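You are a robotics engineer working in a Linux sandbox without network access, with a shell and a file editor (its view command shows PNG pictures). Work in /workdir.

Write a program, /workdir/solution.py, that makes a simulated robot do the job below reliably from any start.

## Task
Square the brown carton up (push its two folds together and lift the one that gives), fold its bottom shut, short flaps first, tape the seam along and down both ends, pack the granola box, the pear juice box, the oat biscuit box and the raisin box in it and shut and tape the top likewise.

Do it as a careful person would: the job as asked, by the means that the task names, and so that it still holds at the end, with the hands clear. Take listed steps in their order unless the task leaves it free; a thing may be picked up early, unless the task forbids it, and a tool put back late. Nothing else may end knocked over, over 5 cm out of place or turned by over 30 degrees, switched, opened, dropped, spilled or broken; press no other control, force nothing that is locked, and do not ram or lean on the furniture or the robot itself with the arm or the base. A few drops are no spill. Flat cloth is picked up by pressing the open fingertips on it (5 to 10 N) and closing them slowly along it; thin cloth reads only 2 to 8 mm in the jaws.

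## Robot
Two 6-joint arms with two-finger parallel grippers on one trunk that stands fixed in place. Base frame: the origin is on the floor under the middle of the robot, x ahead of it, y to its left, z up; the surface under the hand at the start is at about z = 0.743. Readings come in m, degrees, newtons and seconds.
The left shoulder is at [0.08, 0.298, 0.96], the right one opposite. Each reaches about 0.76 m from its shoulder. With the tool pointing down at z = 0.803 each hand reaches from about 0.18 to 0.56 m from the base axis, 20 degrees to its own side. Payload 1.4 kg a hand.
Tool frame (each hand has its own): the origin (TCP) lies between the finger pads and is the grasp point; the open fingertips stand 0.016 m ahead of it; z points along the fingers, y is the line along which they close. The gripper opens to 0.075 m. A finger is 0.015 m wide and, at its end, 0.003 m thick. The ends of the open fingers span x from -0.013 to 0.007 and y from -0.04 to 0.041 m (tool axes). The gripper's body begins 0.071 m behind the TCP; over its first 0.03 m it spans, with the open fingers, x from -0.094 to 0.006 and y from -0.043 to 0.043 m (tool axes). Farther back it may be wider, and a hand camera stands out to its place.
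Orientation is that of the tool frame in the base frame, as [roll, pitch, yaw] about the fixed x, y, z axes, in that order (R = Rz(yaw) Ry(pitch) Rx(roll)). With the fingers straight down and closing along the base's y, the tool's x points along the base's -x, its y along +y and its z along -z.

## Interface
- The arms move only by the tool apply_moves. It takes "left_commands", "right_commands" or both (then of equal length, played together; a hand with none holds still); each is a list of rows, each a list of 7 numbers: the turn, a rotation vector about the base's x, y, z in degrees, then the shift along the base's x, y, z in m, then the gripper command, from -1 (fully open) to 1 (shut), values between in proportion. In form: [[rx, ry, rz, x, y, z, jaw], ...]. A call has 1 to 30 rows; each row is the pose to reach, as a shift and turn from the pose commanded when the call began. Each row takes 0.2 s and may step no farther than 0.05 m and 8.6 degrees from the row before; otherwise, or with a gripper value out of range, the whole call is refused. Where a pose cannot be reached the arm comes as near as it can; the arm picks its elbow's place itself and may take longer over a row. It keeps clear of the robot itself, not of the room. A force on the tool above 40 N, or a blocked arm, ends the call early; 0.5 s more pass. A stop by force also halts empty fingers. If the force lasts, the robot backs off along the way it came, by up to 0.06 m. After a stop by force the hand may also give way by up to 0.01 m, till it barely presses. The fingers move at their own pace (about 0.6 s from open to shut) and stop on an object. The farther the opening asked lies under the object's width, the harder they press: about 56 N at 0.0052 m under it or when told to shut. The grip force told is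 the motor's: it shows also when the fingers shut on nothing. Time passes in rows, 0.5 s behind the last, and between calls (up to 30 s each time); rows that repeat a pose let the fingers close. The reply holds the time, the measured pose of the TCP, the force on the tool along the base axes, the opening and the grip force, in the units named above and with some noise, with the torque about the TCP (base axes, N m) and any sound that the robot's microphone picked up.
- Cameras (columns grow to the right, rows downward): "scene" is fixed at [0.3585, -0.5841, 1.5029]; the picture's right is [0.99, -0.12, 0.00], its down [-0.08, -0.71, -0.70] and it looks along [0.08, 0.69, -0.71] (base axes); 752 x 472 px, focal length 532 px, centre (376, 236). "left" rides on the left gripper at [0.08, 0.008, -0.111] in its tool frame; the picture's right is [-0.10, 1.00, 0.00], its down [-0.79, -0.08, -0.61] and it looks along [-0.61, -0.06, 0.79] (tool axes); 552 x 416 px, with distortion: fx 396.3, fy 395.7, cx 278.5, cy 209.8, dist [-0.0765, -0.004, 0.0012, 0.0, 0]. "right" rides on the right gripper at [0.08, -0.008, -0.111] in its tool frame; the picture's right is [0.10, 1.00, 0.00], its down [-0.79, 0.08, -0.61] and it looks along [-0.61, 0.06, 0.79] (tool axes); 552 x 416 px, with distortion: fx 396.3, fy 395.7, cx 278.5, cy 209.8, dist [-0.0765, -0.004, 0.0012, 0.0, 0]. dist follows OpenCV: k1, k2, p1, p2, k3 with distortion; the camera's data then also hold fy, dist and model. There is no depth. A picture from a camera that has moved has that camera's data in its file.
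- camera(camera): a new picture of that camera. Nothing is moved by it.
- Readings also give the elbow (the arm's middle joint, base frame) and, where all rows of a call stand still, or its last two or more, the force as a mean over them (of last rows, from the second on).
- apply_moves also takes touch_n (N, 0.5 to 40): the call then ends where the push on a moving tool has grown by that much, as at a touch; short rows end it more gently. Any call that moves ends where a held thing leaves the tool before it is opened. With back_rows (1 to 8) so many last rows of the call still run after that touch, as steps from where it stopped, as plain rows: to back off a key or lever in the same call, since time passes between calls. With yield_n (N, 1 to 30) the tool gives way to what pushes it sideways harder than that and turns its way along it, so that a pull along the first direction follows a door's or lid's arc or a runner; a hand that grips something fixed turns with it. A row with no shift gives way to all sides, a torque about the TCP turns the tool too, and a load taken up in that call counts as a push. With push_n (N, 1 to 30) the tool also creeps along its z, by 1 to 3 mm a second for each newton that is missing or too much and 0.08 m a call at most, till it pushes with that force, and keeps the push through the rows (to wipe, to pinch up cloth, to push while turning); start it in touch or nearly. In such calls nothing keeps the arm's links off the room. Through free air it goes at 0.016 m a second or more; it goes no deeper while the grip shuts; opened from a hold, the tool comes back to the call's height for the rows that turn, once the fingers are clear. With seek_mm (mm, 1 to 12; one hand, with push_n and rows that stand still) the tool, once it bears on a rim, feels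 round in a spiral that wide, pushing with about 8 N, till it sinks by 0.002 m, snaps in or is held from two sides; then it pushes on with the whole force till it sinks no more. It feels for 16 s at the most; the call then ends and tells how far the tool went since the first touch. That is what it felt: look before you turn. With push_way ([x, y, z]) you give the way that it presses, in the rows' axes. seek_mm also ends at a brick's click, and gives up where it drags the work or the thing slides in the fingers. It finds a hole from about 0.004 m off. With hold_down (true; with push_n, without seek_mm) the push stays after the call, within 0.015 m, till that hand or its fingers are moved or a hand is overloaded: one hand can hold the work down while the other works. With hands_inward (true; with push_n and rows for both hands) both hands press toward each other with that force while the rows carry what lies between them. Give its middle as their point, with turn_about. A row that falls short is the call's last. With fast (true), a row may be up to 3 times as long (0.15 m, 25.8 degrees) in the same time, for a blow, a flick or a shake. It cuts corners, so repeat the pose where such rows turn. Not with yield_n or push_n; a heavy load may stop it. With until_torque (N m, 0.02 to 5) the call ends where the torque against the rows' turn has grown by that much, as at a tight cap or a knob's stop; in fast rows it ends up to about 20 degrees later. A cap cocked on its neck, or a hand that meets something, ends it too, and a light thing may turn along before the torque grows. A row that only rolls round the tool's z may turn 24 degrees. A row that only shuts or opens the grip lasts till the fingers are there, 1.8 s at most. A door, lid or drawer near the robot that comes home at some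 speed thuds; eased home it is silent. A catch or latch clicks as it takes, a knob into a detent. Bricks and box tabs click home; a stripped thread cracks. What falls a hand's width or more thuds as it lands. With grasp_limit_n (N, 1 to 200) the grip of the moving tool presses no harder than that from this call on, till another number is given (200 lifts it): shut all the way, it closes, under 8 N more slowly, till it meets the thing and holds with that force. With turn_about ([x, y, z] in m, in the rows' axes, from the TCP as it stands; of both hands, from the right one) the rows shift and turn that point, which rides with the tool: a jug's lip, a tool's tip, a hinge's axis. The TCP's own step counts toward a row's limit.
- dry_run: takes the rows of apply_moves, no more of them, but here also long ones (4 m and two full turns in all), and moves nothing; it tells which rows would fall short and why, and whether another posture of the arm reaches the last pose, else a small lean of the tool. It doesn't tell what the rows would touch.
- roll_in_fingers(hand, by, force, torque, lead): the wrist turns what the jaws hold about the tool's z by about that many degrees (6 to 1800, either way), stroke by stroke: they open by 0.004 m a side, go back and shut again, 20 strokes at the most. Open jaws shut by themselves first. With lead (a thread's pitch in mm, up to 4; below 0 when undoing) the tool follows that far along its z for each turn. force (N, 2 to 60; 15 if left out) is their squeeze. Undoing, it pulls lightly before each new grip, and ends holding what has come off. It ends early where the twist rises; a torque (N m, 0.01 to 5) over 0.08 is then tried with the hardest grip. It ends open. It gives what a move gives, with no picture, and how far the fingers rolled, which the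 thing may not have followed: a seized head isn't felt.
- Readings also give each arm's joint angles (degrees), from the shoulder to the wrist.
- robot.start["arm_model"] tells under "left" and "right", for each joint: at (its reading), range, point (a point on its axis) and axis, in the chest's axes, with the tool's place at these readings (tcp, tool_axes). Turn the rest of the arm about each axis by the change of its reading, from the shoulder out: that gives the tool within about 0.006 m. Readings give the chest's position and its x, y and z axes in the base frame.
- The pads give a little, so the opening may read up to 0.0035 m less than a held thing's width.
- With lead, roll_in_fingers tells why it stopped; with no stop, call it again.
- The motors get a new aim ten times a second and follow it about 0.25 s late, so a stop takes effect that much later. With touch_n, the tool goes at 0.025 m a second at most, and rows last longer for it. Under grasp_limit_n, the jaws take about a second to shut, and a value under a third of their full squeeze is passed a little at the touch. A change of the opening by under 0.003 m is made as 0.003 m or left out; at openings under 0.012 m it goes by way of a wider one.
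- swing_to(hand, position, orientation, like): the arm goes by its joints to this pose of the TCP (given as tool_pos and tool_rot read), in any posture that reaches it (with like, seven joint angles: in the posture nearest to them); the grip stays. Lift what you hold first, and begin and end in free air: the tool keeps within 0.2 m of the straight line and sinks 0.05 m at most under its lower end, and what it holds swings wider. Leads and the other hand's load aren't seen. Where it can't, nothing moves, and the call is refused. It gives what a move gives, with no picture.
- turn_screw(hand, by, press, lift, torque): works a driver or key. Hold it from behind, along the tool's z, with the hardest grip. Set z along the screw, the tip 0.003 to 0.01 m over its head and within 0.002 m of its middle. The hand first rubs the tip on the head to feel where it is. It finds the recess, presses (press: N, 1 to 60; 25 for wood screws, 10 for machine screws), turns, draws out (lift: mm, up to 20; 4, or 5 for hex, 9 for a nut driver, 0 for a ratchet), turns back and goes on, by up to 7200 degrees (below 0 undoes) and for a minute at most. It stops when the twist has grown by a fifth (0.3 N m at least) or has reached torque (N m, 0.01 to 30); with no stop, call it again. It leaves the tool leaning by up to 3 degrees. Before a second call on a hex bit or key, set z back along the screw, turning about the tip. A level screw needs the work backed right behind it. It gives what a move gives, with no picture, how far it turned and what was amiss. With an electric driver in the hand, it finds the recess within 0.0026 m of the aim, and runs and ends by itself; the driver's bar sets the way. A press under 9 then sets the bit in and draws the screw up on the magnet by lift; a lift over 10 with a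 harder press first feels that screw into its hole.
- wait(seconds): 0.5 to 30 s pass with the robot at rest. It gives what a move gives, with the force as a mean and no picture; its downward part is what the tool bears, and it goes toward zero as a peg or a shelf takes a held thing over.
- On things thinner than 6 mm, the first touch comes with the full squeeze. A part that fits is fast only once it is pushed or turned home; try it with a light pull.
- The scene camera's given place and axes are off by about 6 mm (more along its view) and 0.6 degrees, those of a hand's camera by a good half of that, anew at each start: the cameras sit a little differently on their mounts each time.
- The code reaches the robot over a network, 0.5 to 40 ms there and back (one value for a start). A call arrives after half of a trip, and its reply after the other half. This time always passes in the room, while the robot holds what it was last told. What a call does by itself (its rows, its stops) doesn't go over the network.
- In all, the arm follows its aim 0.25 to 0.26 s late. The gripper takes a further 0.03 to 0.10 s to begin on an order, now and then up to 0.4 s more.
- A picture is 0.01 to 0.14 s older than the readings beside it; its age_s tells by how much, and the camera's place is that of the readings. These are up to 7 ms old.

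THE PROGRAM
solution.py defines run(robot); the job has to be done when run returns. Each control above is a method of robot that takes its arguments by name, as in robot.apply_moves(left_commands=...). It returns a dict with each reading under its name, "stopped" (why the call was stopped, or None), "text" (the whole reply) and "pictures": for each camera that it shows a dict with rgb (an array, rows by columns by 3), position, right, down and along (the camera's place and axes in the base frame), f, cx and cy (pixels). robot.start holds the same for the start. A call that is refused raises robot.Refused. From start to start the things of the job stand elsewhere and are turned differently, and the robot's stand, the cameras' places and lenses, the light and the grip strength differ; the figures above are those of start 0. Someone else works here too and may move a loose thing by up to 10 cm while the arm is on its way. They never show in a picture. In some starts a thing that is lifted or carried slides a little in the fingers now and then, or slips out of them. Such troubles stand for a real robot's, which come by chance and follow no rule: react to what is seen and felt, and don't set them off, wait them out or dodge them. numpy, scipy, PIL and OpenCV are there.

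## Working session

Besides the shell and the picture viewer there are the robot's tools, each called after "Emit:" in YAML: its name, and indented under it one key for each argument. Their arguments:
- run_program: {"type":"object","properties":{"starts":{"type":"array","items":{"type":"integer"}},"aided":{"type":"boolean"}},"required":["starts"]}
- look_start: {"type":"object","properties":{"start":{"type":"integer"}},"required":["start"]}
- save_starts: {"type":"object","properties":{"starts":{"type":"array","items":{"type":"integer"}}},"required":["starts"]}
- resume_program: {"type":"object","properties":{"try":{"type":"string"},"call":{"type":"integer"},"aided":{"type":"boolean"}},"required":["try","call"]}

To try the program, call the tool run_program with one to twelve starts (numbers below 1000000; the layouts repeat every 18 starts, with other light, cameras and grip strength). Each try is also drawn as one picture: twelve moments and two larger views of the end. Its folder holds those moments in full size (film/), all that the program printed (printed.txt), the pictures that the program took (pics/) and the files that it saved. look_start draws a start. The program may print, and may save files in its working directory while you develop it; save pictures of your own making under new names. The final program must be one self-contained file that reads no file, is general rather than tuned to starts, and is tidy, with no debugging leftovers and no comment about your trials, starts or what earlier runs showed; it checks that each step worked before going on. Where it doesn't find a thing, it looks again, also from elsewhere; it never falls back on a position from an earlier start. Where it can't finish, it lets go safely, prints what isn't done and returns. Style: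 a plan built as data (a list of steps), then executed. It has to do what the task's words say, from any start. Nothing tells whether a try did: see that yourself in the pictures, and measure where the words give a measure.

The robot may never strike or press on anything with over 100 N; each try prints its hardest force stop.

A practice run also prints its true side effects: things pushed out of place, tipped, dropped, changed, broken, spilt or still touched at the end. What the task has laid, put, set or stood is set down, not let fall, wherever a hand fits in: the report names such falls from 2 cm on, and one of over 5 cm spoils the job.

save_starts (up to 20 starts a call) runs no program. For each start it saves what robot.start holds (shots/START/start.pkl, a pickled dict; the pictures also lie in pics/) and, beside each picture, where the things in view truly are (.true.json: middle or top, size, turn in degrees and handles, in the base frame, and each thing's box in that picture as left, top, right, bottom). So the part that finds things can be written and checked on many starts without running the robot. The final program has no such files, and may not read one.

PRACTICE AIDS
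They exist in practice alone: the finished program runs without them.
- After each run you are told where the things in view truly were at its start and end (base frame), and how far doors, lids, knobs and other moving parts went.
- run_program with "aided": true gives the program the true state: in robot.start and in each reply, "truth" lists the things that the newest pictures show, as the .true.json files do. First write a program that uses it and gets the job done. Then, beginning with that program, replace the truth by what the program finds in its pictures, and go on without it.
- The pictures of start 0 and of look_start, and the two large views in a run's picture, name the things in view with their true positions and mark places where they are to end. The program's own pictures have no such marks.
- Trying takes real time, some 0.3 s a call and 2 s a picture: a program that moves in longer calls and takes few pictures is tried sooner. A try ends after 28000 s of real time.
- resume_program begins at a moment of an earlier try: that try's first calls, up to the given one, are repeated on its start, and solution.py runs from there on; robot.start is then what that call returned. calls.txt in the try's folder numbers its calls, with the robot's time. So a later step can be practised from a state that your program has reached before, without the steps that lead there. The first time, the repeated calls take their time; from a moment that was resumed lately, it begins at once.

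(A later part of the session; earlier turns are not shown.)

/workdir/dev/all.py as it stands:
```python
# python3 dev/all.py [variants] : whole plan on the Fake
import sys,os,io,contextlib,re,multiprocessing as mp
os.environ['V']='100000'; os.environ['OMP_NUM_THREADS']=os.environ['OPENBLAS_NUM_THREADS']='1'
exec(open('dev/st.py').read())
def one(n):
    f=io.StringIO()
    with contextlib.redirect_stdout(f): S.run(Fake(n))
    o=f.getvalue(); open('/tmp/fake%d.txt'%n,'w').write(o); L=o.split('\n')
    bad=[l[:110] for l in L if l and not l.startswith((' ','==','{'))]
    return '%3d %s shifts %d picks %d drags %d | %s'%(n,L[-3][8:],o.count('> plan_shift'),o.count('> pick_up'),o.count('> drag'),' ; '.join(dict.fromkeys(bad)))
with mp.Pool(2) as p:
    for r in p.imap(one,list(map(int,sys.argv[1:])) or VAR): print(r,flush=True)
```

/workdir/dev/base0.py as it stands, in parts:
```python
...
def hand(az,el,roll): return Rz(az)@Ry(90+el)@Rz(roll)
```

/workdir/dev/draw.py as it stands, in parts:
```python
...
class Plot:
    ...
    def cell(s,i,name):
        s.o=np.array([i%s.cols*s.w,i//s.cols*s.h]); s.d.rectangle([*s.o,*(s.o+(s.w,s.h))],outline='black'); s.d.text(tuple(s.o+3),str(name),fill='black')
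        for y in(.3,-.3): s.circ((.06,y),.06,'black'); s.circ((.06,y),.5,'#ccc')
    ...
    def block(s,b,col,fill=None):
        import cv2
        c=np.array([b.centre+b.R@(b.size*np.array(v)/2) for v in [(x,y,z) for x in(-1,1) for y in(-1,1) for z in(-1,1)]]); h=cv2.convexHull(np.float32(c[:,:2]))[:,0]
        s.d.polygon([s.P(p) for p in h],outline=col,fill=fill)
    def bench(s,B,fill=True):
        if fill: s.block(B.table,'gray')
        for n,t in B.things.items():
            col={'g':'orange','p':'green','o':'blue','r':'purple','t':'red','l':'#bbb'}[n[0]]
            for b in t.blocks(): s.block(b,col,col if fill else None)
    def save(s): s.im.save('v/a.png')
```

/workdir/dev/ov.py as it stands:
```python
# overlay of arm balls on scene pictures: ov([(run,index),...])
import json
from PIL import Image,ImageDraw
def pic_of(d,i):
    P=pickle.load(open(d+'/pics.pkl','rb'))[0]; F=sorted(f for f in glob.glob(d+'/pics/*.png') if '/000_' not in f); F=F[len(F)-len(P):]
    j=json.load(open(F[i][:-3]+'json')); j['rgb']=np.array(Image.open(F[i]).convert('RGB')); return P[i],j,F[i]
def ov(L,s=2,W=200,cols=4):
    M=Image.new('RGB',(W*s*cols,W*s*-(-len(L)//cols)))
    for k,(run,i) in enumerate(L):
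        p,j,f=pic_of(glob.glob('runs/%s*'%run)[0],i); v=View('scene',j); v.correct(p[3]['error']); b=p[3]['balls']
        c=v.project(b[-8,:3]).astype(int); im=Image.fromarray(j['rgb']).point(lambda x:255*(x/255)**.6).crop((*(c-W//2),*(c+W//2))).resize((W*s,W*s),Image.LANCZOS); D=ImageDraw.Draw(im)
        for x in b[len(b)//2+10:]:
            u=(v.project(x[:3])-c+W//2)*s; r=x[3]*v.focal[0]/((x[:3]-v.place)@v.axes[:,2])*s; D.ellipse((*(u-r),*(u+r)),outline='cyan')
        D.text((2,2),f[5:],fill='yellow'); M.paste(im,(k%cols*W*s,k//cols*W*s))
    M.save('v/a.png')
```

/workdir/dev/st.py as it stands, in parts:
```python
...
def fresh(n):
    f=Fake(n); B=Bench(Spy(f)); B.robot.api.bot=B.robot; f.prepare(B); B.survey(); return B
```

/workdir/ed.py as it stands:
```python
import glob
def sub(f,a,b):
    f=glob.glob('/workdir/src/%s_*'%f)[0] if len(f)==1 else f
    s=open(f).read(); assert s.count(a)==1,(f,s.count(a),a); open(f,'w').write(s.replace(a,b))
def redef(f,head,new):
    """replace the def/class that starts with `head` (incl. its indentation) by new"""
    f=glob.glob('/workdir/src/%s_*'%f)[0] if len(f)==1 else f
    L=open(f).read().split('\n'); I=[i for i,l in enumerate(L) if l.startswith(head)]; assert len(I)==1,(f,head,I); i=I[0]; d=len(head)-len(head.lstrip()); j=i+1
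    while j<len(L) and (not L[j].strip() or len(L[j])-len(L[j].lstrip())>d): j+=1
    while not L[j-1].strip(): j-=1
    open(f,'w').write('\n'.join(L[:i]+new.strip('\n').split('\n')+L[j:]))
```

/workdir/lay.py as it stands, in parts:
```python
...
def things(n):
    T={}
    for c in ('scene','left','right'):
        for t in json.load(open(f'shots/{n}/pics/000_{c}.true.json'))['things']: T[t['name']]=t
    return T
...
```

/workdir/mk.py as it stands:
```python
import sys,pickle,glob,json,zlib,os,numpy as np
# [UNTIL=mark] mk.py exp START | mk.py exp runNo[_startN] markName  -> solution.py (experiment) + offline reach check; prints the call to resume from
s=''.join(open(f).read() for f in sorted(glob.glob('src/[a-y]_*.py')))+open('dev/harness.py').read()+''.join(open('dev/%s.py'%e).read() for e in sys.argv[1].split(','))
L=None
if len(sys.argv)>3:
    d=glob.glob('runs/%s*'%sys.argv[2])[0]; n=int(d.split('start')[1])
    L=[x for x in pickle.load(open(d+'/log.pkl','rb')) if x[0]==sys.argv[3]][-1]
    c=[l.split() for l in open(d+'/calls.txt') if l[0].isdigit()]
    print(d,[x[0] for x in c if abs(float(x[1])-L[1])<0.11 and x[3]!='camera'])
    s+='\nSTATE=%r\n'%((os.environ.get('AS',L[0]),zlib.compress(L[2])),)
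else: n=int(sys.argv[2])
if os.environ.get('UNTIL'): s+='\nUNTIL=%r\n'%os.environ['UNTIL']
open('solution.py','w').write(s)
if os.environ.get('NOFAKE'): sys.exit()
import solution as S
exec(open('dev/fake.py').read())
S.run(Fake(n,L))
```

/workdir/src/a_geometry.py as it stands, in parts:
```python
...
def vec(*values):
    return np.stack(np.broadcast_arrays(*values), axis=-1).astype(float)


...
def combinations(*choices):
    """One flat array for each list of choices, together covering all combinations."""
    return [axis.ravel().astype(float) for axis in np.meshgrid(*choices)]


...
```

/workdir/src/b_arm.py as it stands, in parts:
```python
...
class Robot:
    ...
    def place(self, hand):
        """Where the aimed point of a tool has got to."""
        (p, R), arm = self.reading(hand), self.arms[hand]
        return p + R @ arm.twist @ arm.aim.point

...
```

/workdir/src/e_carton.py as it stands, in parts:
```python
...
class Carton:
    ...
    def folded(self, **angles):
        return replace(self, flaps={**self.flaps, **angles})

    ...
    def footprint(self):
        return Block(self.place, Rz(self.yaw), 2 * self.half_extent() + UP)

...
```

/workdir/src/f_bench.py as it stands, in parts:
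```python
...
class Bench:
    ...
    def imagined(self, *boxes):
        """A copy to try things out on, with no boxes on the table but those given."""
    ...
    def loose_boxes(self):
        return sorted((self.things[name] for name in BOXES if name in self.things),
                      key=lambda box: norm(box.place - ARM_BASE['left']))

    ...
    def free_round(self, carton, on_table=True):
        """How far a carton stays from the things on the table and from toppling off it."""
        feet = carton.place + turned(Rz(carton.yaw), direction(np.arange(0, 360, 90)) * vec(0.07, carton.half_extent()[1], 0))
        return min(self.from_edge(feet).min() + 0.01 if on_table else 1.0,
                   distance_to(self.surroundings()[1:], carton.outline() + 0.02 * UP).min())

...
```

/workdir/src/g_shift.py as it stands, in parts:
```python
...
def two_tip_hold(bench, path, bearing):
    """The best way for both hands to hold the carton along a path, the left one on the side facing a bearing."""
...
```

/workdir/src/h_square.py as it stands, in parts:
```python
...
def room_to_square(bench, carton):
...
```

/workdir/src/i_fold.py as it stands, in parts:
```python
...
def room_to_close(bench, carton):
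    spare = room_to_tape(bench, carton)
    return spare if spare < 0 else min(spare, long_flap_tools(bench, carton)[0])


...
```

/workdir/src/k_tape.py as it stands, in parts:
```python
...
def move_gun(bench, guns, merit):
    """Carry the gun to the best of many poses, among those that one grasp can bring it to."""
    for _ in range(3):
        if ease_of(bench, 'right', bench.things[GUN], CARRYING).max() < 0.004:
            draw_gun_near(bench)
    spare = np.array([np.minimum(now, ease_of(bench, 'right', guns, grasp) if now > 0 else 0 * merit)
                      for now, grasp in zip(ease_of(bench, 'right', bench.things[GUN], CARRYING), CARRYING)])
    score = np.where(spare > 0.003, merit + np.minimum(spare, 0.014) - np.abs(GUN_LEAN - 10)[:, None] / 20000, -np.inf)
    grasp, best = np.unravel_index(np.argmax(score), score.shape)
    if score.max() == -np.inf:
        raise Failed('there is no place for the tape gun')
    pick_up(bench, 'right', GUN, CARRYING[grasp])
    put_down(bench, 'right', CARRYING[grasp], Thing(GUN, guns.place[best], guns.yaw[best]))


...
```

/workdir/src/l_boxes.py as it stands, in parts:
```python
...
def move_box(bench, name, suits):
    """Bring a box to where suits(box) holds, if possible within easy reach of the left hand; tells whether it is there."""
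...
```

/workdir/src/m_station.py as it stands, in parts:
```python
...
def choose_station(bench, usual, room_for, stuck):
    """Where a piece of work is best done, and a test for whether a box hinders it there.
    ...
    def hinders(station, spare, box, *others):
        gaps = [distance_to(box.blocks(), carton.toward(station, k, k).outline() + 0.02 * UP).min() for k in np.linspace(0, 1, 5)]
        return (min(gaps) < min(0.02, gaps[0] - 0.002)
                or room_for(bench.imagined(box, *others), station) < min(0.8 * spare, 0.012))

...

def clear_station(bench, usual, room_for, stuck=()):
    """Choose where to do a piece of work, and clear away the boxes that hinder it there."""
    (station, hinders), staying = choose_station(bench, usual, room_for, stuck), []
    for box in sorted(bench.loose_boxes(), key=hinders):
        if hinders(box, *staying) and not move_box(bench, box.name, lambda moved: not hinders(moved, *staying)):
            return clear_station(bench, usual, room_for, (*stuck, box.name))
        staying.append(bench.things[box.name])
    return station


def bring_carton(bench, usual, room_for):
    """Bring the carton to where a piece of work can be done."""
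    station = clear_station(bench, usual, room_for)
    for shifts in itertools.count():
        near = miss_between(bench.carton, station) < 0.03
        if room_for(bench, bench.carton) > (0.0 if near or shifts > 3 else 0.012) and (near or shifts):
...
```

```bash
cd /workdir && cat src/h_square.py src/i_fold.py; cat dev/st.py
```

```text
# ---------------------------------------------------------------- squaring the carton and turning it

FOLDING_PLACE, TAPING_PLACE = (0.43, -0.06, 0), (0.43, -0.15, 46)      # x, y and yaw that suit the arms
PADDLE = vec(0.006, 0, 0.012)      # the narrow side of the shut fingertips
RUN_UP = 0.035                     # how far the right hand comes, pushing the carton up to the left one at the last
OUT_OF_SQUARE = 24                 # as much skew as the short flaps take out when they are folded


def at_folds(flat, wall, force=0.0, gap=0.0):
    """Aims at both folds of a carton that lay flat, once its right wall has risen by an angle."""
    R = Rz(flat.yaw)
    left = flat.place + R @ vec(0, 0.207, 0)
    right = flat.place + R @ vec(0, -0.037 - gap - 0.17 * cos(wall), 0.17 * sin(wall))
    push = unit(left - right) * force
    paddle = Rx(max(-25, 8 - 0.35 * wall)) @ Ry(-0.15 * wall) @ slant(0.2 * max(0, wall - 60) - 75, 90)
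    return {'left': Aim(left, R @ slant(-65, 42, -70), -push * LEVEL - 7 * UP),
            'right': Aim(right - 0.006 * UP * min(1, wall / 8), R @ paddle, push - 4 * UP * (wall == 0), PADDLE)}


def spring_open(robot, stages):
    """Push the folds together and lift the right one until the carton gives."""
    def span():
        return norm(robot.place('left') - robot.place('right'))

    robot.follow(stages(*((0, force) for force in np.linspace(0, 8, 14))), step=0.004)
    folds_report('closed')
    at_first = span()
    if at_first < 0.38:
        raise Failed('the fingertips miss the folds')
    for lift, force in ((8, 30), (12, 33), (16, 36)):
        robot.follow(stages(*((lift, force - less) for less in (20, 10, 5, 2, 0))), step=0.01, rest=3)
        folds_report('pressed')
        robot.follow(stages((lift + 4, force - 4), (lift + 8, force - 10), (lift + 14, 15), (36, 10)), step=0.012)
        folds_report('raised')
        if span() < 0.33:
            raise Failed('a fingertip slips off its fold')
        if span() < at_first - 0.009:
            return
        print('      no give at', force)
        robot.follow(stages((20, 10), (0, 8)), step=0.012)
    raise Failed('the carton does not give')


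def raise_walls(bench, flat):
    """Bring the lying carton's short walls upright, with the left fingertip as a stop at its lower fold."""
    robot, leftward = bench.robot, flat.R[:, 1]
    begin = 0 if bench.carton.flat else max(0, 80 + bench.carton.skew)
    rise = land_on_table(bench, at_folds(flat, begin, gap=RUN_UP))
    folds_report('landed')

    def stages(*schedule):
        return [{hand: aim.shifted(rise[hand] * (hand == 'left' or wall == 0), aim.force)
                 for hand, aim in at_folds(flat, wall, force).items()} for wall, force in schedule]

    if begin < 25:
        spring_open(robot, stages)
    else:
        robot.follow(stages((begin, 3)), step=0.005)
    bench.carton = replace(flat.moved(0.085 * leftward), skew=10.0)
    robot.follow(stages(*((wall, 10 - 0.06 * wall) for wall in np.linspace(max(begin, 42), 100, 7))), step=0.012)
    robot.move(left=[robot.aim('left').shifted(away * leftward + up * UP) for away, up in ((0.02, 0.01), (0.05, 0.07), (0.15, 0.18))])


def set_creases(bench, flat):
    """Push the right wall well past upright and hold it there, so that it springs back to square."""
    robot, leftward = bench.robot, flat.R[:, 1]

    def paddle(wall, slide=0.025, force=ZERO):
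        return replace(at_folds(flat.moved(slide * leftward), wall)['right'], force=force)

    robot.move(right=[paddle(105 + 35 * k ** 1.2, 0.04 * k - 0.015, -7 * UP) for k in np.linspace(0, 1, 5)], step=0.012, rest=25)
    bench.carton = replace(flat.moved(0.15 * leftward), skew=0.0)
    robot.move(right=[paddle(wall) for wall in np.linspace(135, 70, 5)], step=0.01)
    robot.move(right=robot.aim('right').shifted(0.03 * UP - 0.05 * leftward))


def flattened(carton):
    """Where a lying carton would be if it fell flat and were pushed a little to the left."""
    return replace(carton.moved((0.012 - WIDTH / 2 * (1 + sin(carton.skew))) * carton.R[:, 1]), skew=FOLDED_FLAT)


def room_to_square(bench, carton):
    flat, leftward = flattened(carton), carton.R[:, 1]
    tube = replace(flat.moved(0.15 * leftward), skew=0.0)
    stages = [at_folds(flat, 0, gap=RUN_UP), *(at_folds(flat, wall) for wall in (0, 50, 100, 140))]
    spare = min(*(bench.robot.comfort(hand, [(stage[hand].shifted(-0.01 * UP), bench.surroundings()[1:]) for stage in stages], 0.0)[0]
                  for hand in SIDE), bench.free_round(flat.moved(0.09 * leftward), on_table=False), bench.free_round(tube))
    return spare if spare < 0 else min(spare, max(room_to_stand(bench, tube), 0.002))


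def square_up(bench):
    if bench.carton.flat:
        bring_carton(bench, (0.45, -0.2, 0), room_to_square)
    if bench.carton.skew < -OUT_OF_SQUARE:
        flat = flattened(bench.carton)
        raise_walls(bench, flat)
        set_creases(bench, flat)
        bench.look((0.02, 6, 6, 2), [replace(bench.carton, skew=skew) for skew in (0.0, -15.0)] + [flat])
    if bench.carton.skew < -OUT_OF_SQUARE:
        raise Failed('the carton springs back')


def pinch_flap(bench, hand, before, pinch):
    robot = bench.robot
    robot.travel(bench.obstacles(), 0.05, **{OTHER[hand]: bench.resting(OTHER[hand]), hand: before})
    robot.settle(hand)
    robot.move(step=0.015, **{hand: pinch})
    robot.grip(**{hand: 0.0})
    if not 0.001 < robot.opening(hand) < 0.01:
        robot.grip(**{hand: 0.05})
        raise Failed('the flap is not between the fingers')


def on_far_flap(carton, hand, pitch, out=0.0):
    """A hand's aim for pinching the far long flap; its fingers are pitched as if the carton were."""
    side = SIDE[hand]
    return Aim(carton.at(WIDTH / 2, -0.06 * side, HEIGHT / 2 + FLAP - 0.022 + out),
               Rz(carton.yaw) @ Ry(pitch) @ Rx(30 * side) @ Rz(90 * side), point=ZERO)


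def raising(hand, lying, standing):
    """A hand's aims for standing the carton up: before the pinch, along the arc, down, and after it."""
    start, end, z = on_far_flap(lying, hand, 103), on_far_flap(standing, hand, 169), lying.place[2]
    aims = [on_far_flap(lying, hand, 110, 0.05).shifted(0.008 * UP)]
    for k in np.linspace(0, 1, 9):
        p = (start.p + (end.p - 0.027 * standing.R[:, 0] - start.p) * k * k) * LEVEL
        aims.append(replace(start.toward(end, k), p=p + (z + (end.p[2] - z) * sin(70 * k) + (start.p[2] - z) * cos(70 * k)) * UP))
    return aims + [end.shifted(-0.007 * standing.R[:, 0]),
                   on_far_flap(standing, hand, 160).shifted(standing.R @ vec(-0.027, 0.05 * SIDE[hand], 0.06))]


def plan_raising(bench, lying):
    """The room to spare, the hand that stands the carton up, and where: as near as may be to where it is folded."""
    nearest, best = replace(lying.moved(-0.03 * direction(lying.yaw)), tip=0.0), (-1.0, None, None)
    for share, (hand, x, y) in itertools.product((1, 0.5, 0), (('right', 0.41, -0.07), ('left', 0.38, 0.01))):
        standing = nearest.toward(replace(nearest, place=vec(x, y, bench.z), yaw=0.0), share, share)
        stages = [(aim, bench.surroundings()) for aim in raising(hand, lying, standing)[::2]]
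        spare = min(bench.free_round(standing), bench.free_round(replace(lying.toward(standing, 0.4, 0.4), tip=lying.tip)) + 0.005,
                    bench.robot.comfort(hand, stages, 0.05)[0])
        best = max(best, (spare, hand, standing), key=lambda option: option[0])
        if spare > 0.016:
            break
    return best


def room_to_stand(bench, lying):
    return plan_raising(bench, lying)[0]


def stand_up(bench):
    """Lift the lying carton by its upper flap until it stands with that end up."""
    robot = bench.robot
    if bench.carton.tip:
        bring_carton(bench, (bench.carton.place[0], -0.07, 0), room_to_stand)
        _, hand, standing = plan_raising(bench, bench.carton)
        before, pinch, *arc, down, after = raising(hand, bench.carton, standing)
        pinch_flap(bench, hand, before, pinch)
        robot.relax(hand)
        bench.carton = standing
        robot.move(turn=5, step=0.02, rest=0, **{hand: arc})
        robot.move(step=0.008, rest=2, **{hand: down})
        robot.grip(**{hand: 0.05})
        robot.move(**{hand: after})
        bench.look()
    if bench.carton.tip:
        raise Failed('the carton still lies on its side')


# ---------------------------------------------------------------- folding the flaps

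BENT, CREASED = 14, 40            # least angles at which a flap rests once it has been bent, and folded right down


def against_flap(carton, name, tool, angle, radius=0.074, force=0.0, gap=0.0):
    """A tool's aim on a flap that stands at an angle; the tool's own p shifts it along the crease."""
    spot, normal = carton.on_flap(name, angle, radius)
    return tool.shifted(spot + (0.002 + gap) * normal, -force * normal)


def fold_against(bench, hand, name, tool, brace):
    """Fold a flap, pushing harder where it sticks, while the other hand takes up the push at the aim `brace`."""
    robot, carton, other = bench.robot, bench.carton, OTHER[hand]
    crease, outward = carton.on_flap(name, 0, 0)
    angle, radius, force, slid = carton.flaps[name], 0.069, 4.5, ZERO
    for _ in range(15):
        aim = against_flap(carton, name, tool, angle + 10 + angle / 12, radius, force)
        robot.move(step=0.008, **{hand: aim.shifted(slid, aim.force), other: replace(brace, force=brace.force - aim.force * LEVEL)})
        slid = ((robot.place(other) - brace.p) @ outward) * outward
        tip = robot.place(hand) - crease - slid
        gained = angle_of(tip[2], -tip @ outward) - angle
        angle, force = angle + gained, np.clip(force + (8 - gained) / 4, 4, 11)
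        wanted = np.interp(angle, (32, 52), (0.071, 0.06))
        radius = np.clip(radius + 0.7 * (wanted - math.hypot(tip[2], tip @ outward)), 0.046, 0.08)
        peek(bench, 'scene', 'left'); tips(bench, angle, force, radius * 1000)
        if angle > 56:
            bench.carton = carton.moved(slid).folded(**{name: 50.0})
            return bench.carton
    raise Failed(f'the {name} flap does not fold')


def crease_pinch(bench, carton, name):
    """The room to spare, the hand, and its aims for bending a flap by a pinch: before, at each angle, and after."""
    lean, along, roll = combinations(range(-70, 71, 10), (-0.6, -0.36, -0.12, 0.12, 0.36, 0.6), (0, 180))
    carton = replace(carton.shut() if name in LONG_FLAPS else carton, skew=0.0)
    options = []
    for hand in SIDE:
        tests = []
        for angle, radius in ((0, 0.115), (0, 0.073), (12, 0.073), (25, 0.073), (38, 0.073), (50, 0.073), (25, 0.115)):
            spot, normal = carton.on_flap(name, angle, radius)
            aims = Aim(spot - CARD / 2 * normal + along[:, None] * (carton.R @ carton.wall(name)[2]),
                       carton.R @ Rz(WALLS[name] - 90) @ Rx(angle) @ Ry(180 - lean) @ Rz(roll), point=ZERO)
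            tests.append((aims, bench.surroundings() + carton.folded(**{name: angle}).blocks()))
        spare = bench.robot.comfort(hand, tests, 0.03)
        merit = np.minimum(spare, 0.015) - np.abs(along) / 200 - np.abs(lean) / 30000
        options.append((merit.max(), spare[merit.argmax()], hand, [aims[merit.argmax()] for aims, _ in tests]))
    return max(options, key=lambda option: option[0])[1:]


def astride(carton, hand, roll):
    """An open hand astride the near long flap: its inner finger meets a short flap, the outer one, as it rolls, the long."""
    side = SIDE[hand]
    return Aim((roll / 4200 - 0.053) * carton.R[:, 0], carton.R @ slant(-68 * side, 21 + roll / 14, -roll * side),
               point=vec(-0.003, side * (FULL_OPENING / 2 + 0.002), 0.014))


def against_short_flaps(carton, roll, *where, **how):
    return {hand: against_flap(carton, hand, astride(carton, hand, roll), *where, **how) for hand in SIDE}


def room_for_short_flaps(bench, carton):
    marks = [(15, 0, 0.074, 0, 0.04), (15, 0, 0.01, 0, 0.012), (15, 80), (15, 108, 0.05), (85, 114, 0.05), (85, 95, 0.05)]
    stages = [against_short_flaps(carton, *mark) for mark in marks]
    stages[-1] = each(stages[-1], lambda aim: aim.shifted(-0.1 * aim.R[:, 2]))
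    return min(bench.robot.comfort(hand, [(stage[hand], bench.surroundings()) for stage in stages], FULL_OPENING)[0]
               for hand in SIDE)


def break_crease(bench, name, usual):
    """Bend a flap for the first time. It is pinched, as the push that this takes would slip off or shear the carton."""
    robot = bench.robot
    bring_carton(bench, usual, lambda scene, carton: crease_pinch(scene, carton, name)[0] + 0.005)
    _, hand, (before, *arc, after) = crease_pinch(bench, bench.carton, name)
    pinch_flap(bench, hand, before, arc[0])
    robot.move(step=0.01, turn=5, rest=10, **{hand: arc[1:]})
    peek(bench, 'scene', hand); tips(bench)
    bench.carton = bench.carton.folded(**{name: 25.0})
    robot.move(rest=0, **{hand: arc[3:1:-1]})
    robot.grip(**{hand: 0.04})
    robot.move(**{hand: after})
    bench.look((0.015, 5, 4, 8), flaps=[name])
    if bench.carton.flaps[name] < BENT:
        raise Failed(f'the {name} flap does not bend')


def fold_short_flaps(bench):
    """Fold both short flaps in; then roll the hands, so that the near long flap comes over and keeps them down."""
    robot = bench.robot
    for name in SIDE:
        if bench.carton.flaps[name] < BENT:
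            break_crease(bench, name, FOLDING_PLACE)
    bring_carton(bench, FOLDING_PLACE, room_for_short_flaps)
    robot.travel(bench.obstacles(), FULL_OPENING, **against_short_flaps(bench.carton, 15, 0, gap=0.04))
    both = functools.partial(against_short_flaps, bench.carton)
    robot.settle(*SIDE)
    robot.move(rest=0, **both(15, 0, 0.07, gap=0.012))
    peek(bench, 'scene', 'left')
    robot.follow([both(15, angle, 0.068 - angle / 5000, min(6, angle / 7 - 2.5)) for angle in range(18, 109, 18)], step=0.01)
    peek(bench, 'scene', 'left'); tips(bench)
    robot.follow([both(roll, angle, 0.049, 7) for roll, angle in ((40, 108), (70, 110), (85, 114))], step=0.01, turn=5)
    robot.grip(left=0.04, right=0.04)
    robot.wait(2.5)
    peek(bench, 'scene', 'left', 'right')
    robot.grip(left=FULL_OPENING, right=FULL_OPENING)
    robot.follow([both(85, 95, 0.05), each(both(85, 95, 0.05), lambda aim: aim.shifted(-0.1 * aim.R[:, 2]))], step=0.012)
    bench.carton = bench.carton.folded(left=86.0, right=86.0, near=28.0)
    bench.look((0.015, 5, 2, 10), flaps=WALLS)
    if min(bench.carton.flaps[hand] for hand in SIDE) < 70:
        raise Failed('the short flaps do not stay down')


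def long_flap_tools(bench, carton):
    """The room to spare and each hand's posture: shut left fingertips on the far side, open right ones on the near.

    The upper right finger pushes the near flap down, and the lower one ends up in front of the near wall.
    """
    swivel, dip, roll = combinations(range(-75, 76, 15), range(15, 66, 10), range(-90, 91, 30))
    aside, steep = combinations(range(-20, 21, 10), (52, 58, 64))
    choices = {'left': (Aim(ZERO, slant(carton.yaw + 180 + swivel, dip, roll)), np.abs(swivel) + np.abs(dip - 35)),
               'right': (Aim(ZERO, slant(carton.yaw + aside, steep, 90), point=TIP + 0.039 * EY), np.abs(aside) + np.abs(steep - 58))}
    tools, least, other = {}, 1.0, None
    for hand, name in (('right', 'near'), ('left', 'far')):
        candidates, awkward = choices[hand]
        tests = [(against_flap(carton, name, candidates, angle, radius),
                  bench.surroundings() + carton.folded(near=angle, far=angle).blocks(), other)
                 for angle, radius in ((0, 0.0 if hand == 'left' else 0.074), (0, 0.074), (50, 0.074), (90, 0.06))]
        spare = bench.robot.comfort(hand, tests, FULL_OPENING * (hand == 'right'))
        best = np.argmax(np.minimum(spare, 1.5 * ENOUGH) - awkward / 30000)
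        tools[hand], least, other = candidates[best], min(least, spare[best]), bench.robot.arms[hand].joints(tests[-1][0][best])[0]
    return least, tools


def room_to_close(bench, carton):
    spare = room_to_tape(bench, carton)
    return spare if spare < 0 else min(spare, long_flap_tools(bench, carton)[0])


def press_long_flaps(bench, names):
    """Fold the near long flap right down and, if it is named too, the far one while the near one is held."""
    robot, flaps = bench.robot, bench.carton.flaps
    tools = long_flap_tools(bench, bench.carton)[1]

    def near(*where, **how):
        return against_flap(bench.carton, 'near', tools['right'], *where, **how)

    def far(*where, **how):
        return against_flap(bench.carton, 'far', tools['left'], *where, **how)

    robot.grip(left=0.0, right=FULL_OPENING)
    robot.travel(bench.obstacles(), left=far(0, 0, gap=0.03), right=near(flaps['near'], gap=0.03))
    robot.move(step=0.012, left=far(0, 0, gap=0.01), right=near(flaps['near'], gap=0.012))
    robot.settle(*SIDE)
    fold_against(bench, 'right', 'near', tools['right'], far(0, 0))
    robot.move(step=0.008, rest=0, right=near(90, 0.049, 10), left=far(0, 0, gap=0.006))
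    robot.move(step=0.015, rest=0, right=near(90, 0.064, 10), left=far(0, 0.02, gap=0.015))
    pressing = {'right': functools.partial(near, radius=0.058)}
    if 'far' in names:
        robot.move(step=0.015, left=far(flaps['far'], gap=0.012))
        robot.settle('left')
        peek(bench, 'scene', 'left'); tips(bench)
        fold_against(bench, 'left', 'far', tools['left'], robot.aim('right'))
        robot.move(step=0.008, left=far(90, 0.066, 9), right=near(90, 0.06, 9))
        pressing['left'] = functools.partial(far, radius=0.068)
    robot.wait(2.5)
    peek(bench, 'scene', 'left', 'right'); tips(bench)
    robot.relax(*SIDE)
    robot.follow([each(pressing, lambda aim_at: aim_at(angle)) for angle in range(90, 10, -15)])
    bench.carton = bench.carton.folded(left=88.0, right=88.0)
    bench.look((0.015, 5, 2, 8), flaps=names)
    if min(bench.carton.flaps[name] for name in names) < CREASED:
        raise Failed('a long flap springs back')


def fold_long_flaps(bench):
    """The near long flap goes first, as it keeps the short ones out of the way of the far one."""
    bring_carton(bench, TAPING_PLACE, room_to_close)
    if bench.carton.flaps['far'] < BENT:
        press_long_flaps(bench, ['near'])
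        break_crease(bench, 'far', TAPING_PLACE)
    press_long_flaps(bench, LONG_FLAPS)
import pickle,glob,solution as S
from solution import *
exec(open('dev/fake.py').read())
def state(run,name):
    d=glob.glob('runs/%s*'%run)[0]; n=int(d.split('start')[1]); L=[x for x in pickle.load(open(d+'/log.pkl','rb')) if x[0]==name][-1]
    f=Fake(n,L); B=Bench(f); St,T=pickle.loads(L[2]); old=thaw(St)
    for h in SIDE: vars(B.robot.arms[h]).update(vars(old.robot.arms[h]))
    vars(old).setdefault('last_seen',old.carton); del old.robot; vars(B).update(vars(old)); f.prepare(B); return B,T
exec(open('dev/draw.py').read())
VAR=sorted([n for n in pickle.load(open('dev/maps.pkl','rb')) if n!=24],key=lambda n:(n%18,n))
def fresh(n):
    f=Fake(n); B=Bench(Spy(f)); B.robot.api.bot=B.robot; f.prepare(B); B.survey(); return B
```

```bash
cd /workdir && grep -E "> (choose|drag|pick_up|put_down|plan_shift)|== mark" /tmp/fake19.txt | cut -c1-150 | head -70
```

```text
== mark survey 4.1 cpu 0
  > choose_station (0.34 -0.36 -33) -> (0.45 -0.24 -10) spare 0.019 
  > pick_up oat biscuit box (0.47 -0.09 1) off 0.000 dip 60
  > put_down (0.38 0.21 -16)
  > plan_shift (0.34 -0.36 -33) -> (0.45 -0.24 -10)
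== mark square 92.3 cpu 3
  > choose_station (0.48 -0.08 -10) -> (0.48 -0.08 -10) spare 0.029 
== mark stand 113.2 cpu 3
  > choose_station (0.43 -0.07 -5) -> (0.43 -0.07 -5) spare 0.011 
  > choose_station (0.43 -0.07 -5) -> (0.43 -0.07 -5) spare 0.015 
  > choose_station (0.43 -0.07 -5) -> (0.43 -0.07 -5) spare 0.045 
== mark shorts 172.7 cpu 5
  > choose_station (0.43 -0.07 -5) -> (0.40 -0.15 46) spare 0.021 
  > drag granola box (0.25 -0.11 20) -> (0.23 -0.22 20) left z [ 0.04 -0.5  -0.87] nx -0.50
  > plan_shift (0.43 -0.07 -5) -> (0.40 -0.15 46)
  > choose_station (0.40 -0.15 46) -> (0.40 -0.15 46) spare 0.024 
== mark longs 272.5 cpu 11
  > choose_station (0.40 -0.15 46) -> (0.40 -0.15 46) spare 0.021 
  > pick_up tape gun (0.30 -0.69 2) off -0.060 dip 80
  > put_down (0.30 -0.69 2)
== mark tape 381.9 cpu 12
  > choose_station (0.40 -0.15 46) -> (0.47 -0.04 -10) spare 0.015 
  > plan_shift (0.40 -0.15 46) -> (0.47 -0.04 -10)
  > choose_station (0.47 -0.04 -10) -> (0.47 -0.04 -10) spare 0.012 
  > pick_up oat biscuit box (0.38 0.21 -16) off 0.000 dip 50
  > put_down (0.35 0.21 -47)
== mark flip 466.9 cpu 16
  > choose_station (0.47 -0.04 -10) -> (0.41 -0.03 -40) spare 0.018 
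  > plan_shift (0.47 -0.04 -10) -> (0.41 -0.03 -40)
  > pick_up oat biscuit box (0.35 0.21 -47) off -0.015 dip 70
== mark pack1 516.9 cpu 19
  > choose_station (0.41 -0.03 -40) -> (0.41 -0.03 -40) spare 0.018 
  > pick_up raisin box (0.49 0.14 355) off 0.000 dip 70
== mark pack2 550.7 cpu 19
  > choose_station (0.41 -0.03 -40) -> (0.41 -0.03 -40) spare 0.018 
  > pick_up pear juice box (0.31 0.10 257) off -0.015 dip 45
  > put_down (0.40 0.21 -15)
  > pick_up pear juice box (0.40 0.21 -15) off 0.000 dip 65
== mark pack3 603.2 cpu 20
  > choose_station (0.41 -0.03 -40) -> (0.41 -0.03 -40) spare 0.018 
  > drag granola box (0.23 -0.22 20) -> (0.23 -0.18 20) left z [-0.02 -0.5  -0.87] nx -0.50
  > drag granola box (0.23 -0.18 20) -> (0.23 -0.22 20) left z [-0.   -0.5  -0.87] nx -0.50
  > drag granola box (0.23 -0.22 20) -> (0.23 -0.18 20) left z [-0.02 -0.5  -0.87] nx -0.50
  > drag granola box (0.23 -0.18 20) -> (0.23 -0.22 20) left z [-0.   -0.5  -0.87] nx -0.50
== mark fail1 659.4 cpu 24
== mark rec1 671.5 cpu 24
  > choose_station (0.41 -0.03 -40) -> (0.41 -0.03 -40) spare 0.018 
  > drag granola box (0.23 -0.22 20) -> (0.23 -0.18 20) left z [-0.02 -0.5  -0.87] nx -0.50
  > drag granola box (0.23 -0.18 20) -> (0.23 -0.22 20) left z [-0.   -0.5  -0.87] nx -0.50
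  > drag granola box (0.23 -0.22 20) -> (0.23 -0.18 20) left z [-0.02 -0.5  -0.87] nx -0.50
  > drag granola box (0.23 -0.18 20) -> (0.23 -0.22 20) left z [-0.   -0.5  -0.87] nx -0.50
== mark fail2 726.3 cpu 27
== mark rec2 738.4 cpu 27
  > choose_station (0.41 -0.03 -40) -> (0.41 -0.03 -40) spare 0.018 
  > drag granola box (0.23 -0.22 20) -> (0.23 -0.18 20) left z [-0.02 -0.5  -0.87] nx -0.50
  > drag granola box (0.23 -0.18 20) -> (0.23 -0.22 20) left z [-0.   -0.5  -0.87] nx -0.50
  > drag granola box (0.23 -0.22 20) -> (0.23 -0.18 20) left z [-0.02 -0.5  -0.87] nx -0.50
  > drag granola box (0.23 -0.18 20) -> (0.23 -0.22 20) left z [-0.   -0.5  -0.87] nx -0.50
== mark fail3 794.6 cpu 31
== mark rec3 806.7 cpu 31
  > choose_station (0.41 -0.03 -40) -> (0.41 -0.03 -40) spare 0.018 
  > drag granola box (0.23 -0.22 20) -> (0.23 -0.18 20) left z [-0.02 -0.5  -0.87] nx -0.50
  > drag granola box (0.23 -0.18 20) -> (0.23 -0.22 20) left z [-0.   -0.5  -0.87] nx -0.50
  > drag granola box (0.23 -0.22 20) -> (0.23 -0.18 20) left z [-0.02 -0.5  -0.87] nx -0.50
  > drag granola box (0.23 -0.18 20) -> (0.23 -0.22 20) left z [-0.   -0.5  -0.87] nx -0.50
== mark fail4 859.9 cpu 35
== mark rec4 872.0 cpu 35
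  > choose_station (0.41 -0.03 -40) -> (0.41 -0.03 -40) spare 0.018 
  > drag granola box (0.23 -0.22 20) -> (0.23 -0.18 20) left z [-0.02 -0.5  -0.87] nx -0.50
  > drag granola box (0.23 -0.18 20) -> (0.23 -0.22 20) left z [-0.   -0.5  -0.87] nx -0.50
```

```bash
cd /workdir && cat > /tmp/e.py <<'EOF'
exec(open('ed.py').read())
sub('k',"else 0 * merit)","else np.zeros(len(merit)))")
redef('m','def clear_station(','''def clear_station(bench, usual, room_for, stuck=()):
    """Choose where to do a piece of work, and clear away the boxes that hinder it there.

    Boxes on the right go at once, while the carton is flat: later it would shut them off from the left hand.
    """
    def suits(box):
        return (box.place[1] > 0 or not bench.carton.flat) and not hinders(box, *staying)

    (station, hinders), staying = choose_station(bench, usual, room_for, stuck), []
    for box in sorted(bench.loose_boxes(), key=hinders):
        if not suits(box) and not move_box(bench, box.name, suits) and hinders(bench.things[box.name], *staying):
            return clear_station(bench, usual, room_for, (*stuck, box.name))
        staying.append(bench.things[box.name])
    return station
''')
EOF
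python3 /tmp/e.py; NOFAKE=1 python3 mk.py p 0; python3 dev/all.py 19 23; cat dev/draw.py; cat src/e_carton.py
```

```text
 19 end 912.8 cpu 20 shifts 6 picks 10 drags 0 | 
 23 end 944.6 cpu 23 shifts 5 picks 11 drags 2 | 
from PIL import Image,ImageDraw
import numpy as np
class Plot:
    def __init__(s,n,cols=7,k=190):
        s.k=k; s.w=int(1.6*k); s.h=int(1.05*k); s.cols=cols; s.im=Image.new('RGB',(s.w*cols,s.h*-(-n//cols)),'white'); s.d=ImageDraw.Draw(s.im)
    def cell(s,i,name):
        s.o=np.array([i%s.cols*s.w,i//s.cols*s.h]); s.d.rectangle([*s.o,*(s.o+(s.w,s.h))],outline='black'); s.d.text(tuple(s.o+3),str(name),fill='black')
        for y in(.3,-.3): s.circ((.06,y),.06,'black'); s.circ((.06,y),.5,'#ccc')
    def P(s,p): return tuple(s.o+np.array([(.75-p[1])*s.k,(1.05-p[0])*s.k]))
    def circ(s,c,r,col):
        a=np.linspace(-1.7,1.7,30) if r>.2 else np.linspace(0,6.3,20); s.d.line([s.P((c[0]+r*np.cos(t),c[1]+r*np.sin(t))) for t in a],fill=col)
    def block(s,b,col,fill=None):
        import cv2
        c=np.array([b.centre+b.R@(b.size*np.array(v)/2) for v in [(x,y,z) for x in(-1,1) for y in(-1,1) for z in(-1,1)]]); h=cv2.convexHull(np.float32(c[:,:2]))[:,0]
        s.d.polygon([s.P(p) for p in h],outline=col,fill=fill)
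    def bench(s,B,fill=True):
        if fill: s.block(B.table,'gray')
        for n,t in B.things.items():
            col={'g':'orange','p':'green','o':'blue','r':'purple','t':'red','l':'#bbb'}[n[0]]
            for b in t.blocks(): s.block(b,col,col if fill else None)
    def save(s): s.im.save('v/a.png')


# ---------------------------------------------------------------- the carton

WALLS = {'near': 180, 'far': 0, 'left': 90, 'right': -90}       # where each wall faces, in the carton's axes
LONG_FLAPS = ('near', 'far')
FOLDED_FLAT = -88.0


@dataclass
class Carton:
    """The carton's own x runs across it, y along its seam and z toward the end that is being closed."""
    place: np.ndarray             # on the table, under the middle of its body
    yaw: float = 0.0              # 0 with the seam running from the robot's right to its left
    tip: float = -90.0            # 0 with that end up, -90 with it toward the robot, -180 with it down
    skew: float = FOLDED_FLAT     # 0 when it is square
    based: bool = False           # whether the other end is taped shut
    flaps: dict = field(default_factory=lambda: dict.fromkeys(WALLS, 0.0))     # 0 open, 90 shut

    @property
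    def flat(self):
        return self.skew < -80

    @property
    def R(self):
        return Rz(self.yaw) @ Ry(self.tip)

    @property
    def centre(self):
        below = HEIGHT / 2 + (CARD / 2 if self.based and self.tip >= -90 else FLAP)
        across = WIDTH / 2 * cos(self.skew) + CARD / 2
        return self.place + UP * (below * abs(cos(self.tip)) + across * abs(sin(self.tip)))

    def at(self, x, y, z):
        return self.centre + turned(self.R, vec(x, y, z))

    def moved(self, by):
        return replace(self, place=self.place + by)

    def folded(self, **angles):
        return replace(self, flaps={**self.flaps, **angles})

    def shut(self):
        return self.folded(**dict.fromkeys(WALLS, 90.0))

    def sprung(self):
        """With the long flaps as they stand when nothing holds them down."""
        return self.folded(**{name: min(self.flaps[name], 55.0) for name in LONG_FLAPS})

    def toward(self, goal, shift, turn):
        return replace(self, place=self.place + (goal.place - self.place) * shift,
                       yaw=self.yaw + (goal.yaw - self.yaw) * turn, tip=self.tip + (goal.tip - self.tip) * turn)

    def wall(self, name):
        """In the carton's axes: a wall's middle, its normal, half its breadth, and the way to its upper crease."""
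        if name in LONG_FLAPS:
            side = cos(WALLS[name])
            return side * WIDTH / 2 * Rz(self.skew)[:, 0], side * EX, LENGTH / 2 * EY, HEIGHT / 2 * UP
        along, out, _ = Rz(self.skew).T
        return SIDE[name] * LENGTH / 2 * EY, SIDE[name] * out, WIDTH / 2 * along, (HEIGHT / 2 - CARD) * UP

    def on_flap(self, name, angle, radius, along=0.0):
        """A point on the outside of a flap that stands at an angle, and the flap's normal."""
        middle, out, half, up = self.wall(name)
        normal = out * cos(angle) + UP * sin(angle)
        local = middle + up + unit(half) * along + (UP * cos(angle) - out * sin(angle)) * radius + normal * CARD / 2
        return self.centre + self.R @ local, self.R @ normal

    def panels(self):
        """For each wall: itself, its flap at the end being closed, and its other flap."""
        parts = []
        for name, angle in self.flaps.items():
            middle, out, half, up = self.wall(name)
            crease = half - 0.003 * unit(half)
            parts += [panel(middle - half - up, 2 * half, 2 * up),
                      panel(middle - crease + up, 2 * crease, FLAP * (UP * cos(angle) - out * sin(angle))),
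                      panel(middle - crease - up, 2 * crease, -FLAP * (out if self.based else UP))]
        return self.centre + np.array(parts) @ self.R.T

    def blocks(self, solid=True):
        if self.flat:
            return [replace(Thing(FLAT, self.place, self.yaw - 90).blocks()[0], touchable=True)]
        blocks = [Block(self.centre, self.R, vec(WIDTH * cos(self.skew), LENGTH, HEIGHT), True)] if solid else []
        for a, b, c, d in self.panels():
            x, y = unit(b - a), unit(d - a)
            blocks.append(Block((a + c) / 2, np.array([x, y, np.cross(x, y)]).T, vec(norm(b - a), norm(d - a), CARD), True))
        return blocks

    def half_extent(self):
        """Half the size of its footprint, across and along the seam."""
        across = HEIGHT / 2 + FLAP if self.tip == -90 else WIDTH / 2
        return vec(across, LENGTH / 2 + WIDTH / 2 * abs(sin(self.skew)), 0)

    def footprint(self):
        return Block(self.place, Rz(self.yaw), 2 * self.half_extent() + UP)

    def outline(self):
        x, y = combinations(np.linspace(-1, 1, 7), np.linspace(-1, 1, 11))
        return self.place + turned(Rz(self.yaw), vec(x, y, 0) * self.half_extent())

    def fitted(self, views, doubt, view_doubt):
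        """The carton moved and folded to where its edges are seen; doubt is for place, yaw, skew and flaps."""
        def changed(x):
            return replace(self, place=self.place + x[:3], yaw=self.yaw + x[3], skew=self.skew + x[4],
                           flaps={name: angle + by for (name, angle), by in zip(self.flaps.items(), x[5:])})

        place, yaw, skew, flaps = doubt
        fit = fit_model(views, lambda x: changed(x).panels(), np.zeros(9), [place, place, 0.002, yaw, skew] + [flaps] * 4,
                        view_doubt, lambda tones: looks_like('card', tones))
        return changed(fit.values), fit
```

```bash
cd /workdir && cat > /tmp/t1.py <<'EOF'
import os; os.environ['V']='0'
exec(open('dev/st.py').read())
P=Plot(4,4,260)
for i,n in enumerate((7,25,11,89)):
    B=fresh(n); P.cell(i,n); P.bench(B); P.block(B.carton.footprint(),'brown')
    bare=B.imagined(); c=B.carton
    print(n,c.place.round(2),round(c.yaw))
    if n in(11,89):
        R=[]
        for x,y,t in zip(*combinations(np.arange(-4,5)*.03,np.arange(-5,7)*.04,range(-40,31,10))):
            s=replace(c,place=vec(.45+x,-.2+y,B.z),yaw=t)
            if bare.free_round(s)<.02: continue
            r=room_to_square(bare,s)
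            R.append((round(r,3),round(.45+x,2),round(-.2+y,2),t,round(two_tip_hold(bare,[s],90)[0],3) if r>-0.01 else None))
        for r in sorted(R,key=lambda r:-r[0])[:8]: print('  ',r)
    else:
        R=[]; c=replace(c,tip=0.,skew=0.).folded(left=86,right=86,near=28); bare.carton=c
        for x,y,t in zip(*combinations(np.arange(-3,5)*.03,np.arange(-5,7)*.04,range(-30,31,10))):
            s=replace(c,place=vec(.43+x,-.15+y,B.z),yaw=46+t)
            if bare.free_round(s)<.0: continue
            r=room_to_close(bare,s)
            if r>0: R.append((round(r,3),round(.43+x,2),round(-.15+y,2),46+t,round(bare.free_round(s),3),[round(two_tip_hold(bare,[s],b)[0],3) for b in (90,0,180)]))
        for r in sorted(R,key=lambda r:-r[0])[:14]: print('  ',r)
P.save()
EOF
python3 /tmp/t1.py 2>&1 | sed 's/np.float64//g; s/np.int64//g'
```

```text
7 [0.5  0.07 0.73] 63
   ((0.018), (0.37), (0.09), (66.0), (0.022), [(0.005), (0.02), (-0.098)])
   ((0.016), (0.43), (0.01), (56.0), (0.023), [(0.005), (0.02), (-0.074)])
   ((0.011), (0.4), (0.01), (66.0), (0.001), [(0.005), (0.02), (-0.012)])
   ((0.009), (0.4), (0.05), (66.0), (0.024), [(0.005), (0.02), (-0.056)])
   ((0.005), (0.46), (0.01), (56.0), (0.047), [(0.005), (0.02), (-0.087)])
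   ((0.002), (0.46), (-0.03), (56.0), (0.024), [(0.005), (0.02), (-0.039)])
   ((0.002), (0.4), (0.09), (66.0), (0.046), [(0.005), (0.02), (-0.105)])
25 [ 0.4  -0.3   0.74] 18
   ((0.021), (0.37), (-0.19), (46.0), (0.026), [(0.005), (0.02), (-0.006)])
   ((0.021), (0.37), (-0.15), (46.0), (0.019), [(0.008), (0.02), (-0.002)])
   ((0.021), (0.37), (-0.15), (56.0), (0.009), [(0.005), (0.02), (-0.006)])
   ((0.021), (0.4), (-0.15), (46.0), (0.049), [(0.007), (0.016), (-0.002)])
   ((0.021), (0.4), (-0.15), (56.0), (0.039), [(0.001), (0.02), (-0.006)])
   ((0.021), (0.37), (-0.11), (46.0), (0.012), [(0.013), (0.02), (-0.002)])
   ((0.021), (0.37), (-0.11), (56.0), (0.002), [(0.005), (0.02), (-0.003)])
   ((0.021), (0.4), (-0.11), (46.0), (0.042), [(0.008), (0.02), (-0.0)])
   ((0.021), (0.4), (-0.11), (56.0), (0.032), [(0.005), (0.02), (-0.001)])
   ((0.021), (0.4), (-0.07), (56.0), (0.025), [(0.005), (0.02), (-0.012)])
   ((0.021), (0.43), (-0.07), (56.0), (0.054), [(0.005), (0.02), (-0.012)])
   ((0.021), (0.4), (-0.03), (56.0), (0.018), [(0.008), (0.02), (-0.02)])
   ((0.021), (0.43), (-0.03), (56.0), (0.047), [(0.005), (0.02), (-0.031)])
   ((0.019), (0.37), (-0.23), (46.0), (0.033), [(0.004), (0.02), (-0.014)])
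11 [ 0.28 -0.17  0.75] -59
   ((-0.005), (0.36), (-0.04), (0.0), (0.018))
   ((-0.007), (0.33), (-0.08), (0.0), (0.018))
   ((-0.01), (0.33), (-0.08), (-10.0), None)
   ((-0.015), (0.36), (-0.04), (-10.0), None)
   ((-0.019), (0.33), (-0.04), (-10.0), None)
   ((-0.023), (0.39), (0.0), (0.0), None)
   ((-0.024), (0.36), (-0.08), (-20.0), None)
   ((-0.03), (0.33), (-0.08), (-20.0), None)
89 [ 0.34 -0.3   0.75] -24
   ((0.003), (0.33), (-0.28), (0.0), (0.018))
   ((0.003), (0.33), (-0.24), (0.0), (0.018))
   ((-0.001), (0.36), (-0.24), (10.0), (0.018))
   ((-0.031), (0.33), (-0.24), (10.0), None)
   ((-0.031), (0.33), (-0.2), (10.0), None)
   ((-0.031), (0.33), (-0.16), (10.0), None)
   ((-0.031), (0.33), (-0.12), (10.0), None)
   ((-0.046), (0.36), (-0.24), (20.0), None)
```

View /workdir/v/a.png

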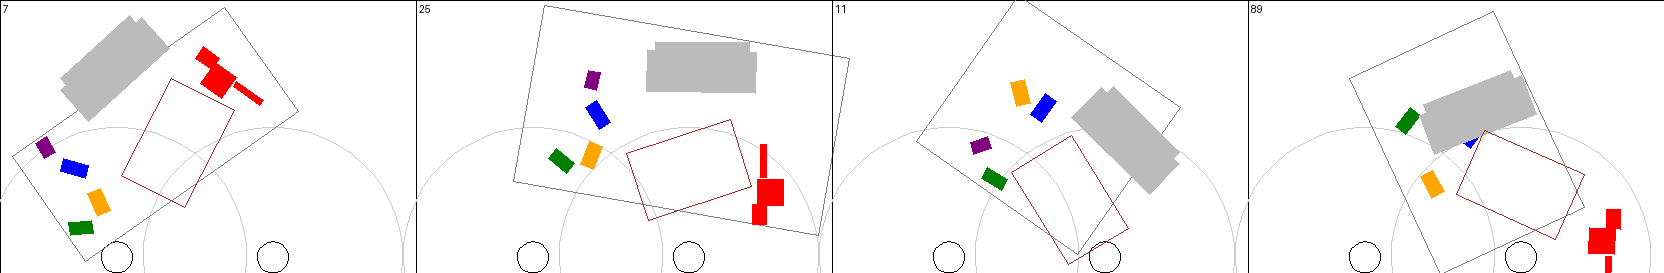

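```bash
cd /workdir && UNTIL=survey NOFAKE=1 python3 mk.py p 0; cat dev/sv.py; cat dev/p.py
```

```text
# python3 dev/sv.py [run_start ...] : offline survey on saved tours -> errors, v/a.png, dev/tours.pkl
import sys,os,io,contextlib,multiprocessing as mp
os.environ['OMP_NUM_THREADS']=os.environ['OPENBLAS_NUM_THREADS']='1'
exec(open('dev/st.py').read()); exec(open('dev/ov.py').read())
def tours():
    o={}
    for d in sorted(glob.glob('runs/*')):
        if os.path.exists(d+'/pics.pkl') and os.path.exists(d+'/out.txt') and ('mark survey' in open(d+'/out.txt').read() or 'look the table over' in open(d+'/out.txt').read()) and d[5:8]>='047': o[int(d.split('start')[1])]=d
    return list(o.values())
def tour_of(d):
    V=[];T={}
    for i in range(14):
        p,j,f=pic_of(d,i); V.append(View(p[0],j,p[3]['op'],p[3]['balls'])); T.update(p[2])
    return V,T
def one(d):
    V,T=tour_of(d); th,tab=Eyes().survey(V,.74); o=[]
    for n in (*BOXES,GUN,LEAFLET):
        x=T.get({GUN:'red tape gun'}.get(n,n)); t=th.get(n)
        o.append(n[:4]+(' MISSING' if not t else ' ?' if not x else ' %.0f,%.0f,%.0f'%(*(t.place-vec(*x['centre']))[:2]*1000,wrap(t.yaw-x['yaw'],180 if 'box' in n else 360))))
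    f=th.get(FLAT)
    if f:
        c=Carton(f.place,wrap(f.yaw+90)); k=truth_of(T,c); o.append('flat %s %.0f'%(((c.centre-k['p'])*1000).round(),wrap(f.yaw-T['brown carton']['yaw'])))
    return d,' | '.join(o),th,tab
if __name__=='__main__' and 'LIB' not in globals():
    D=['runs/'+a.replace('_','_start') for a in sys.argv[1:]] or tours(); P=Plot(len(D),6,190); M=pickle.load(open('dev/maps.pkl','rb'))
    with mp.Pool(2) as p:
        for i,(d,s,th,tab) in enumerate(p.imap(one,D)):
            print(d[5:],s,'table',tab.size[:2],'%.0f'%heading(tab.R[:,0]),flush=True); n=int(d.split('start')[1])
            if n in M and len(th)>=6: M[n]=({k:(t.place,t.yaw) for k,t in th.items()},vars(tab),None)
            B=type('B',(),dict(table=tab,things={k:v for k,v in th.items() if k!=FLAT})); P.cell(i,d[5:]); P.bench(B)
            if FLAT in th: P.block(th[FLAT].blocks()[0],'brown')
    P.save(); pickle.dump(M,open('dev/maps.pkl','wb'))
```

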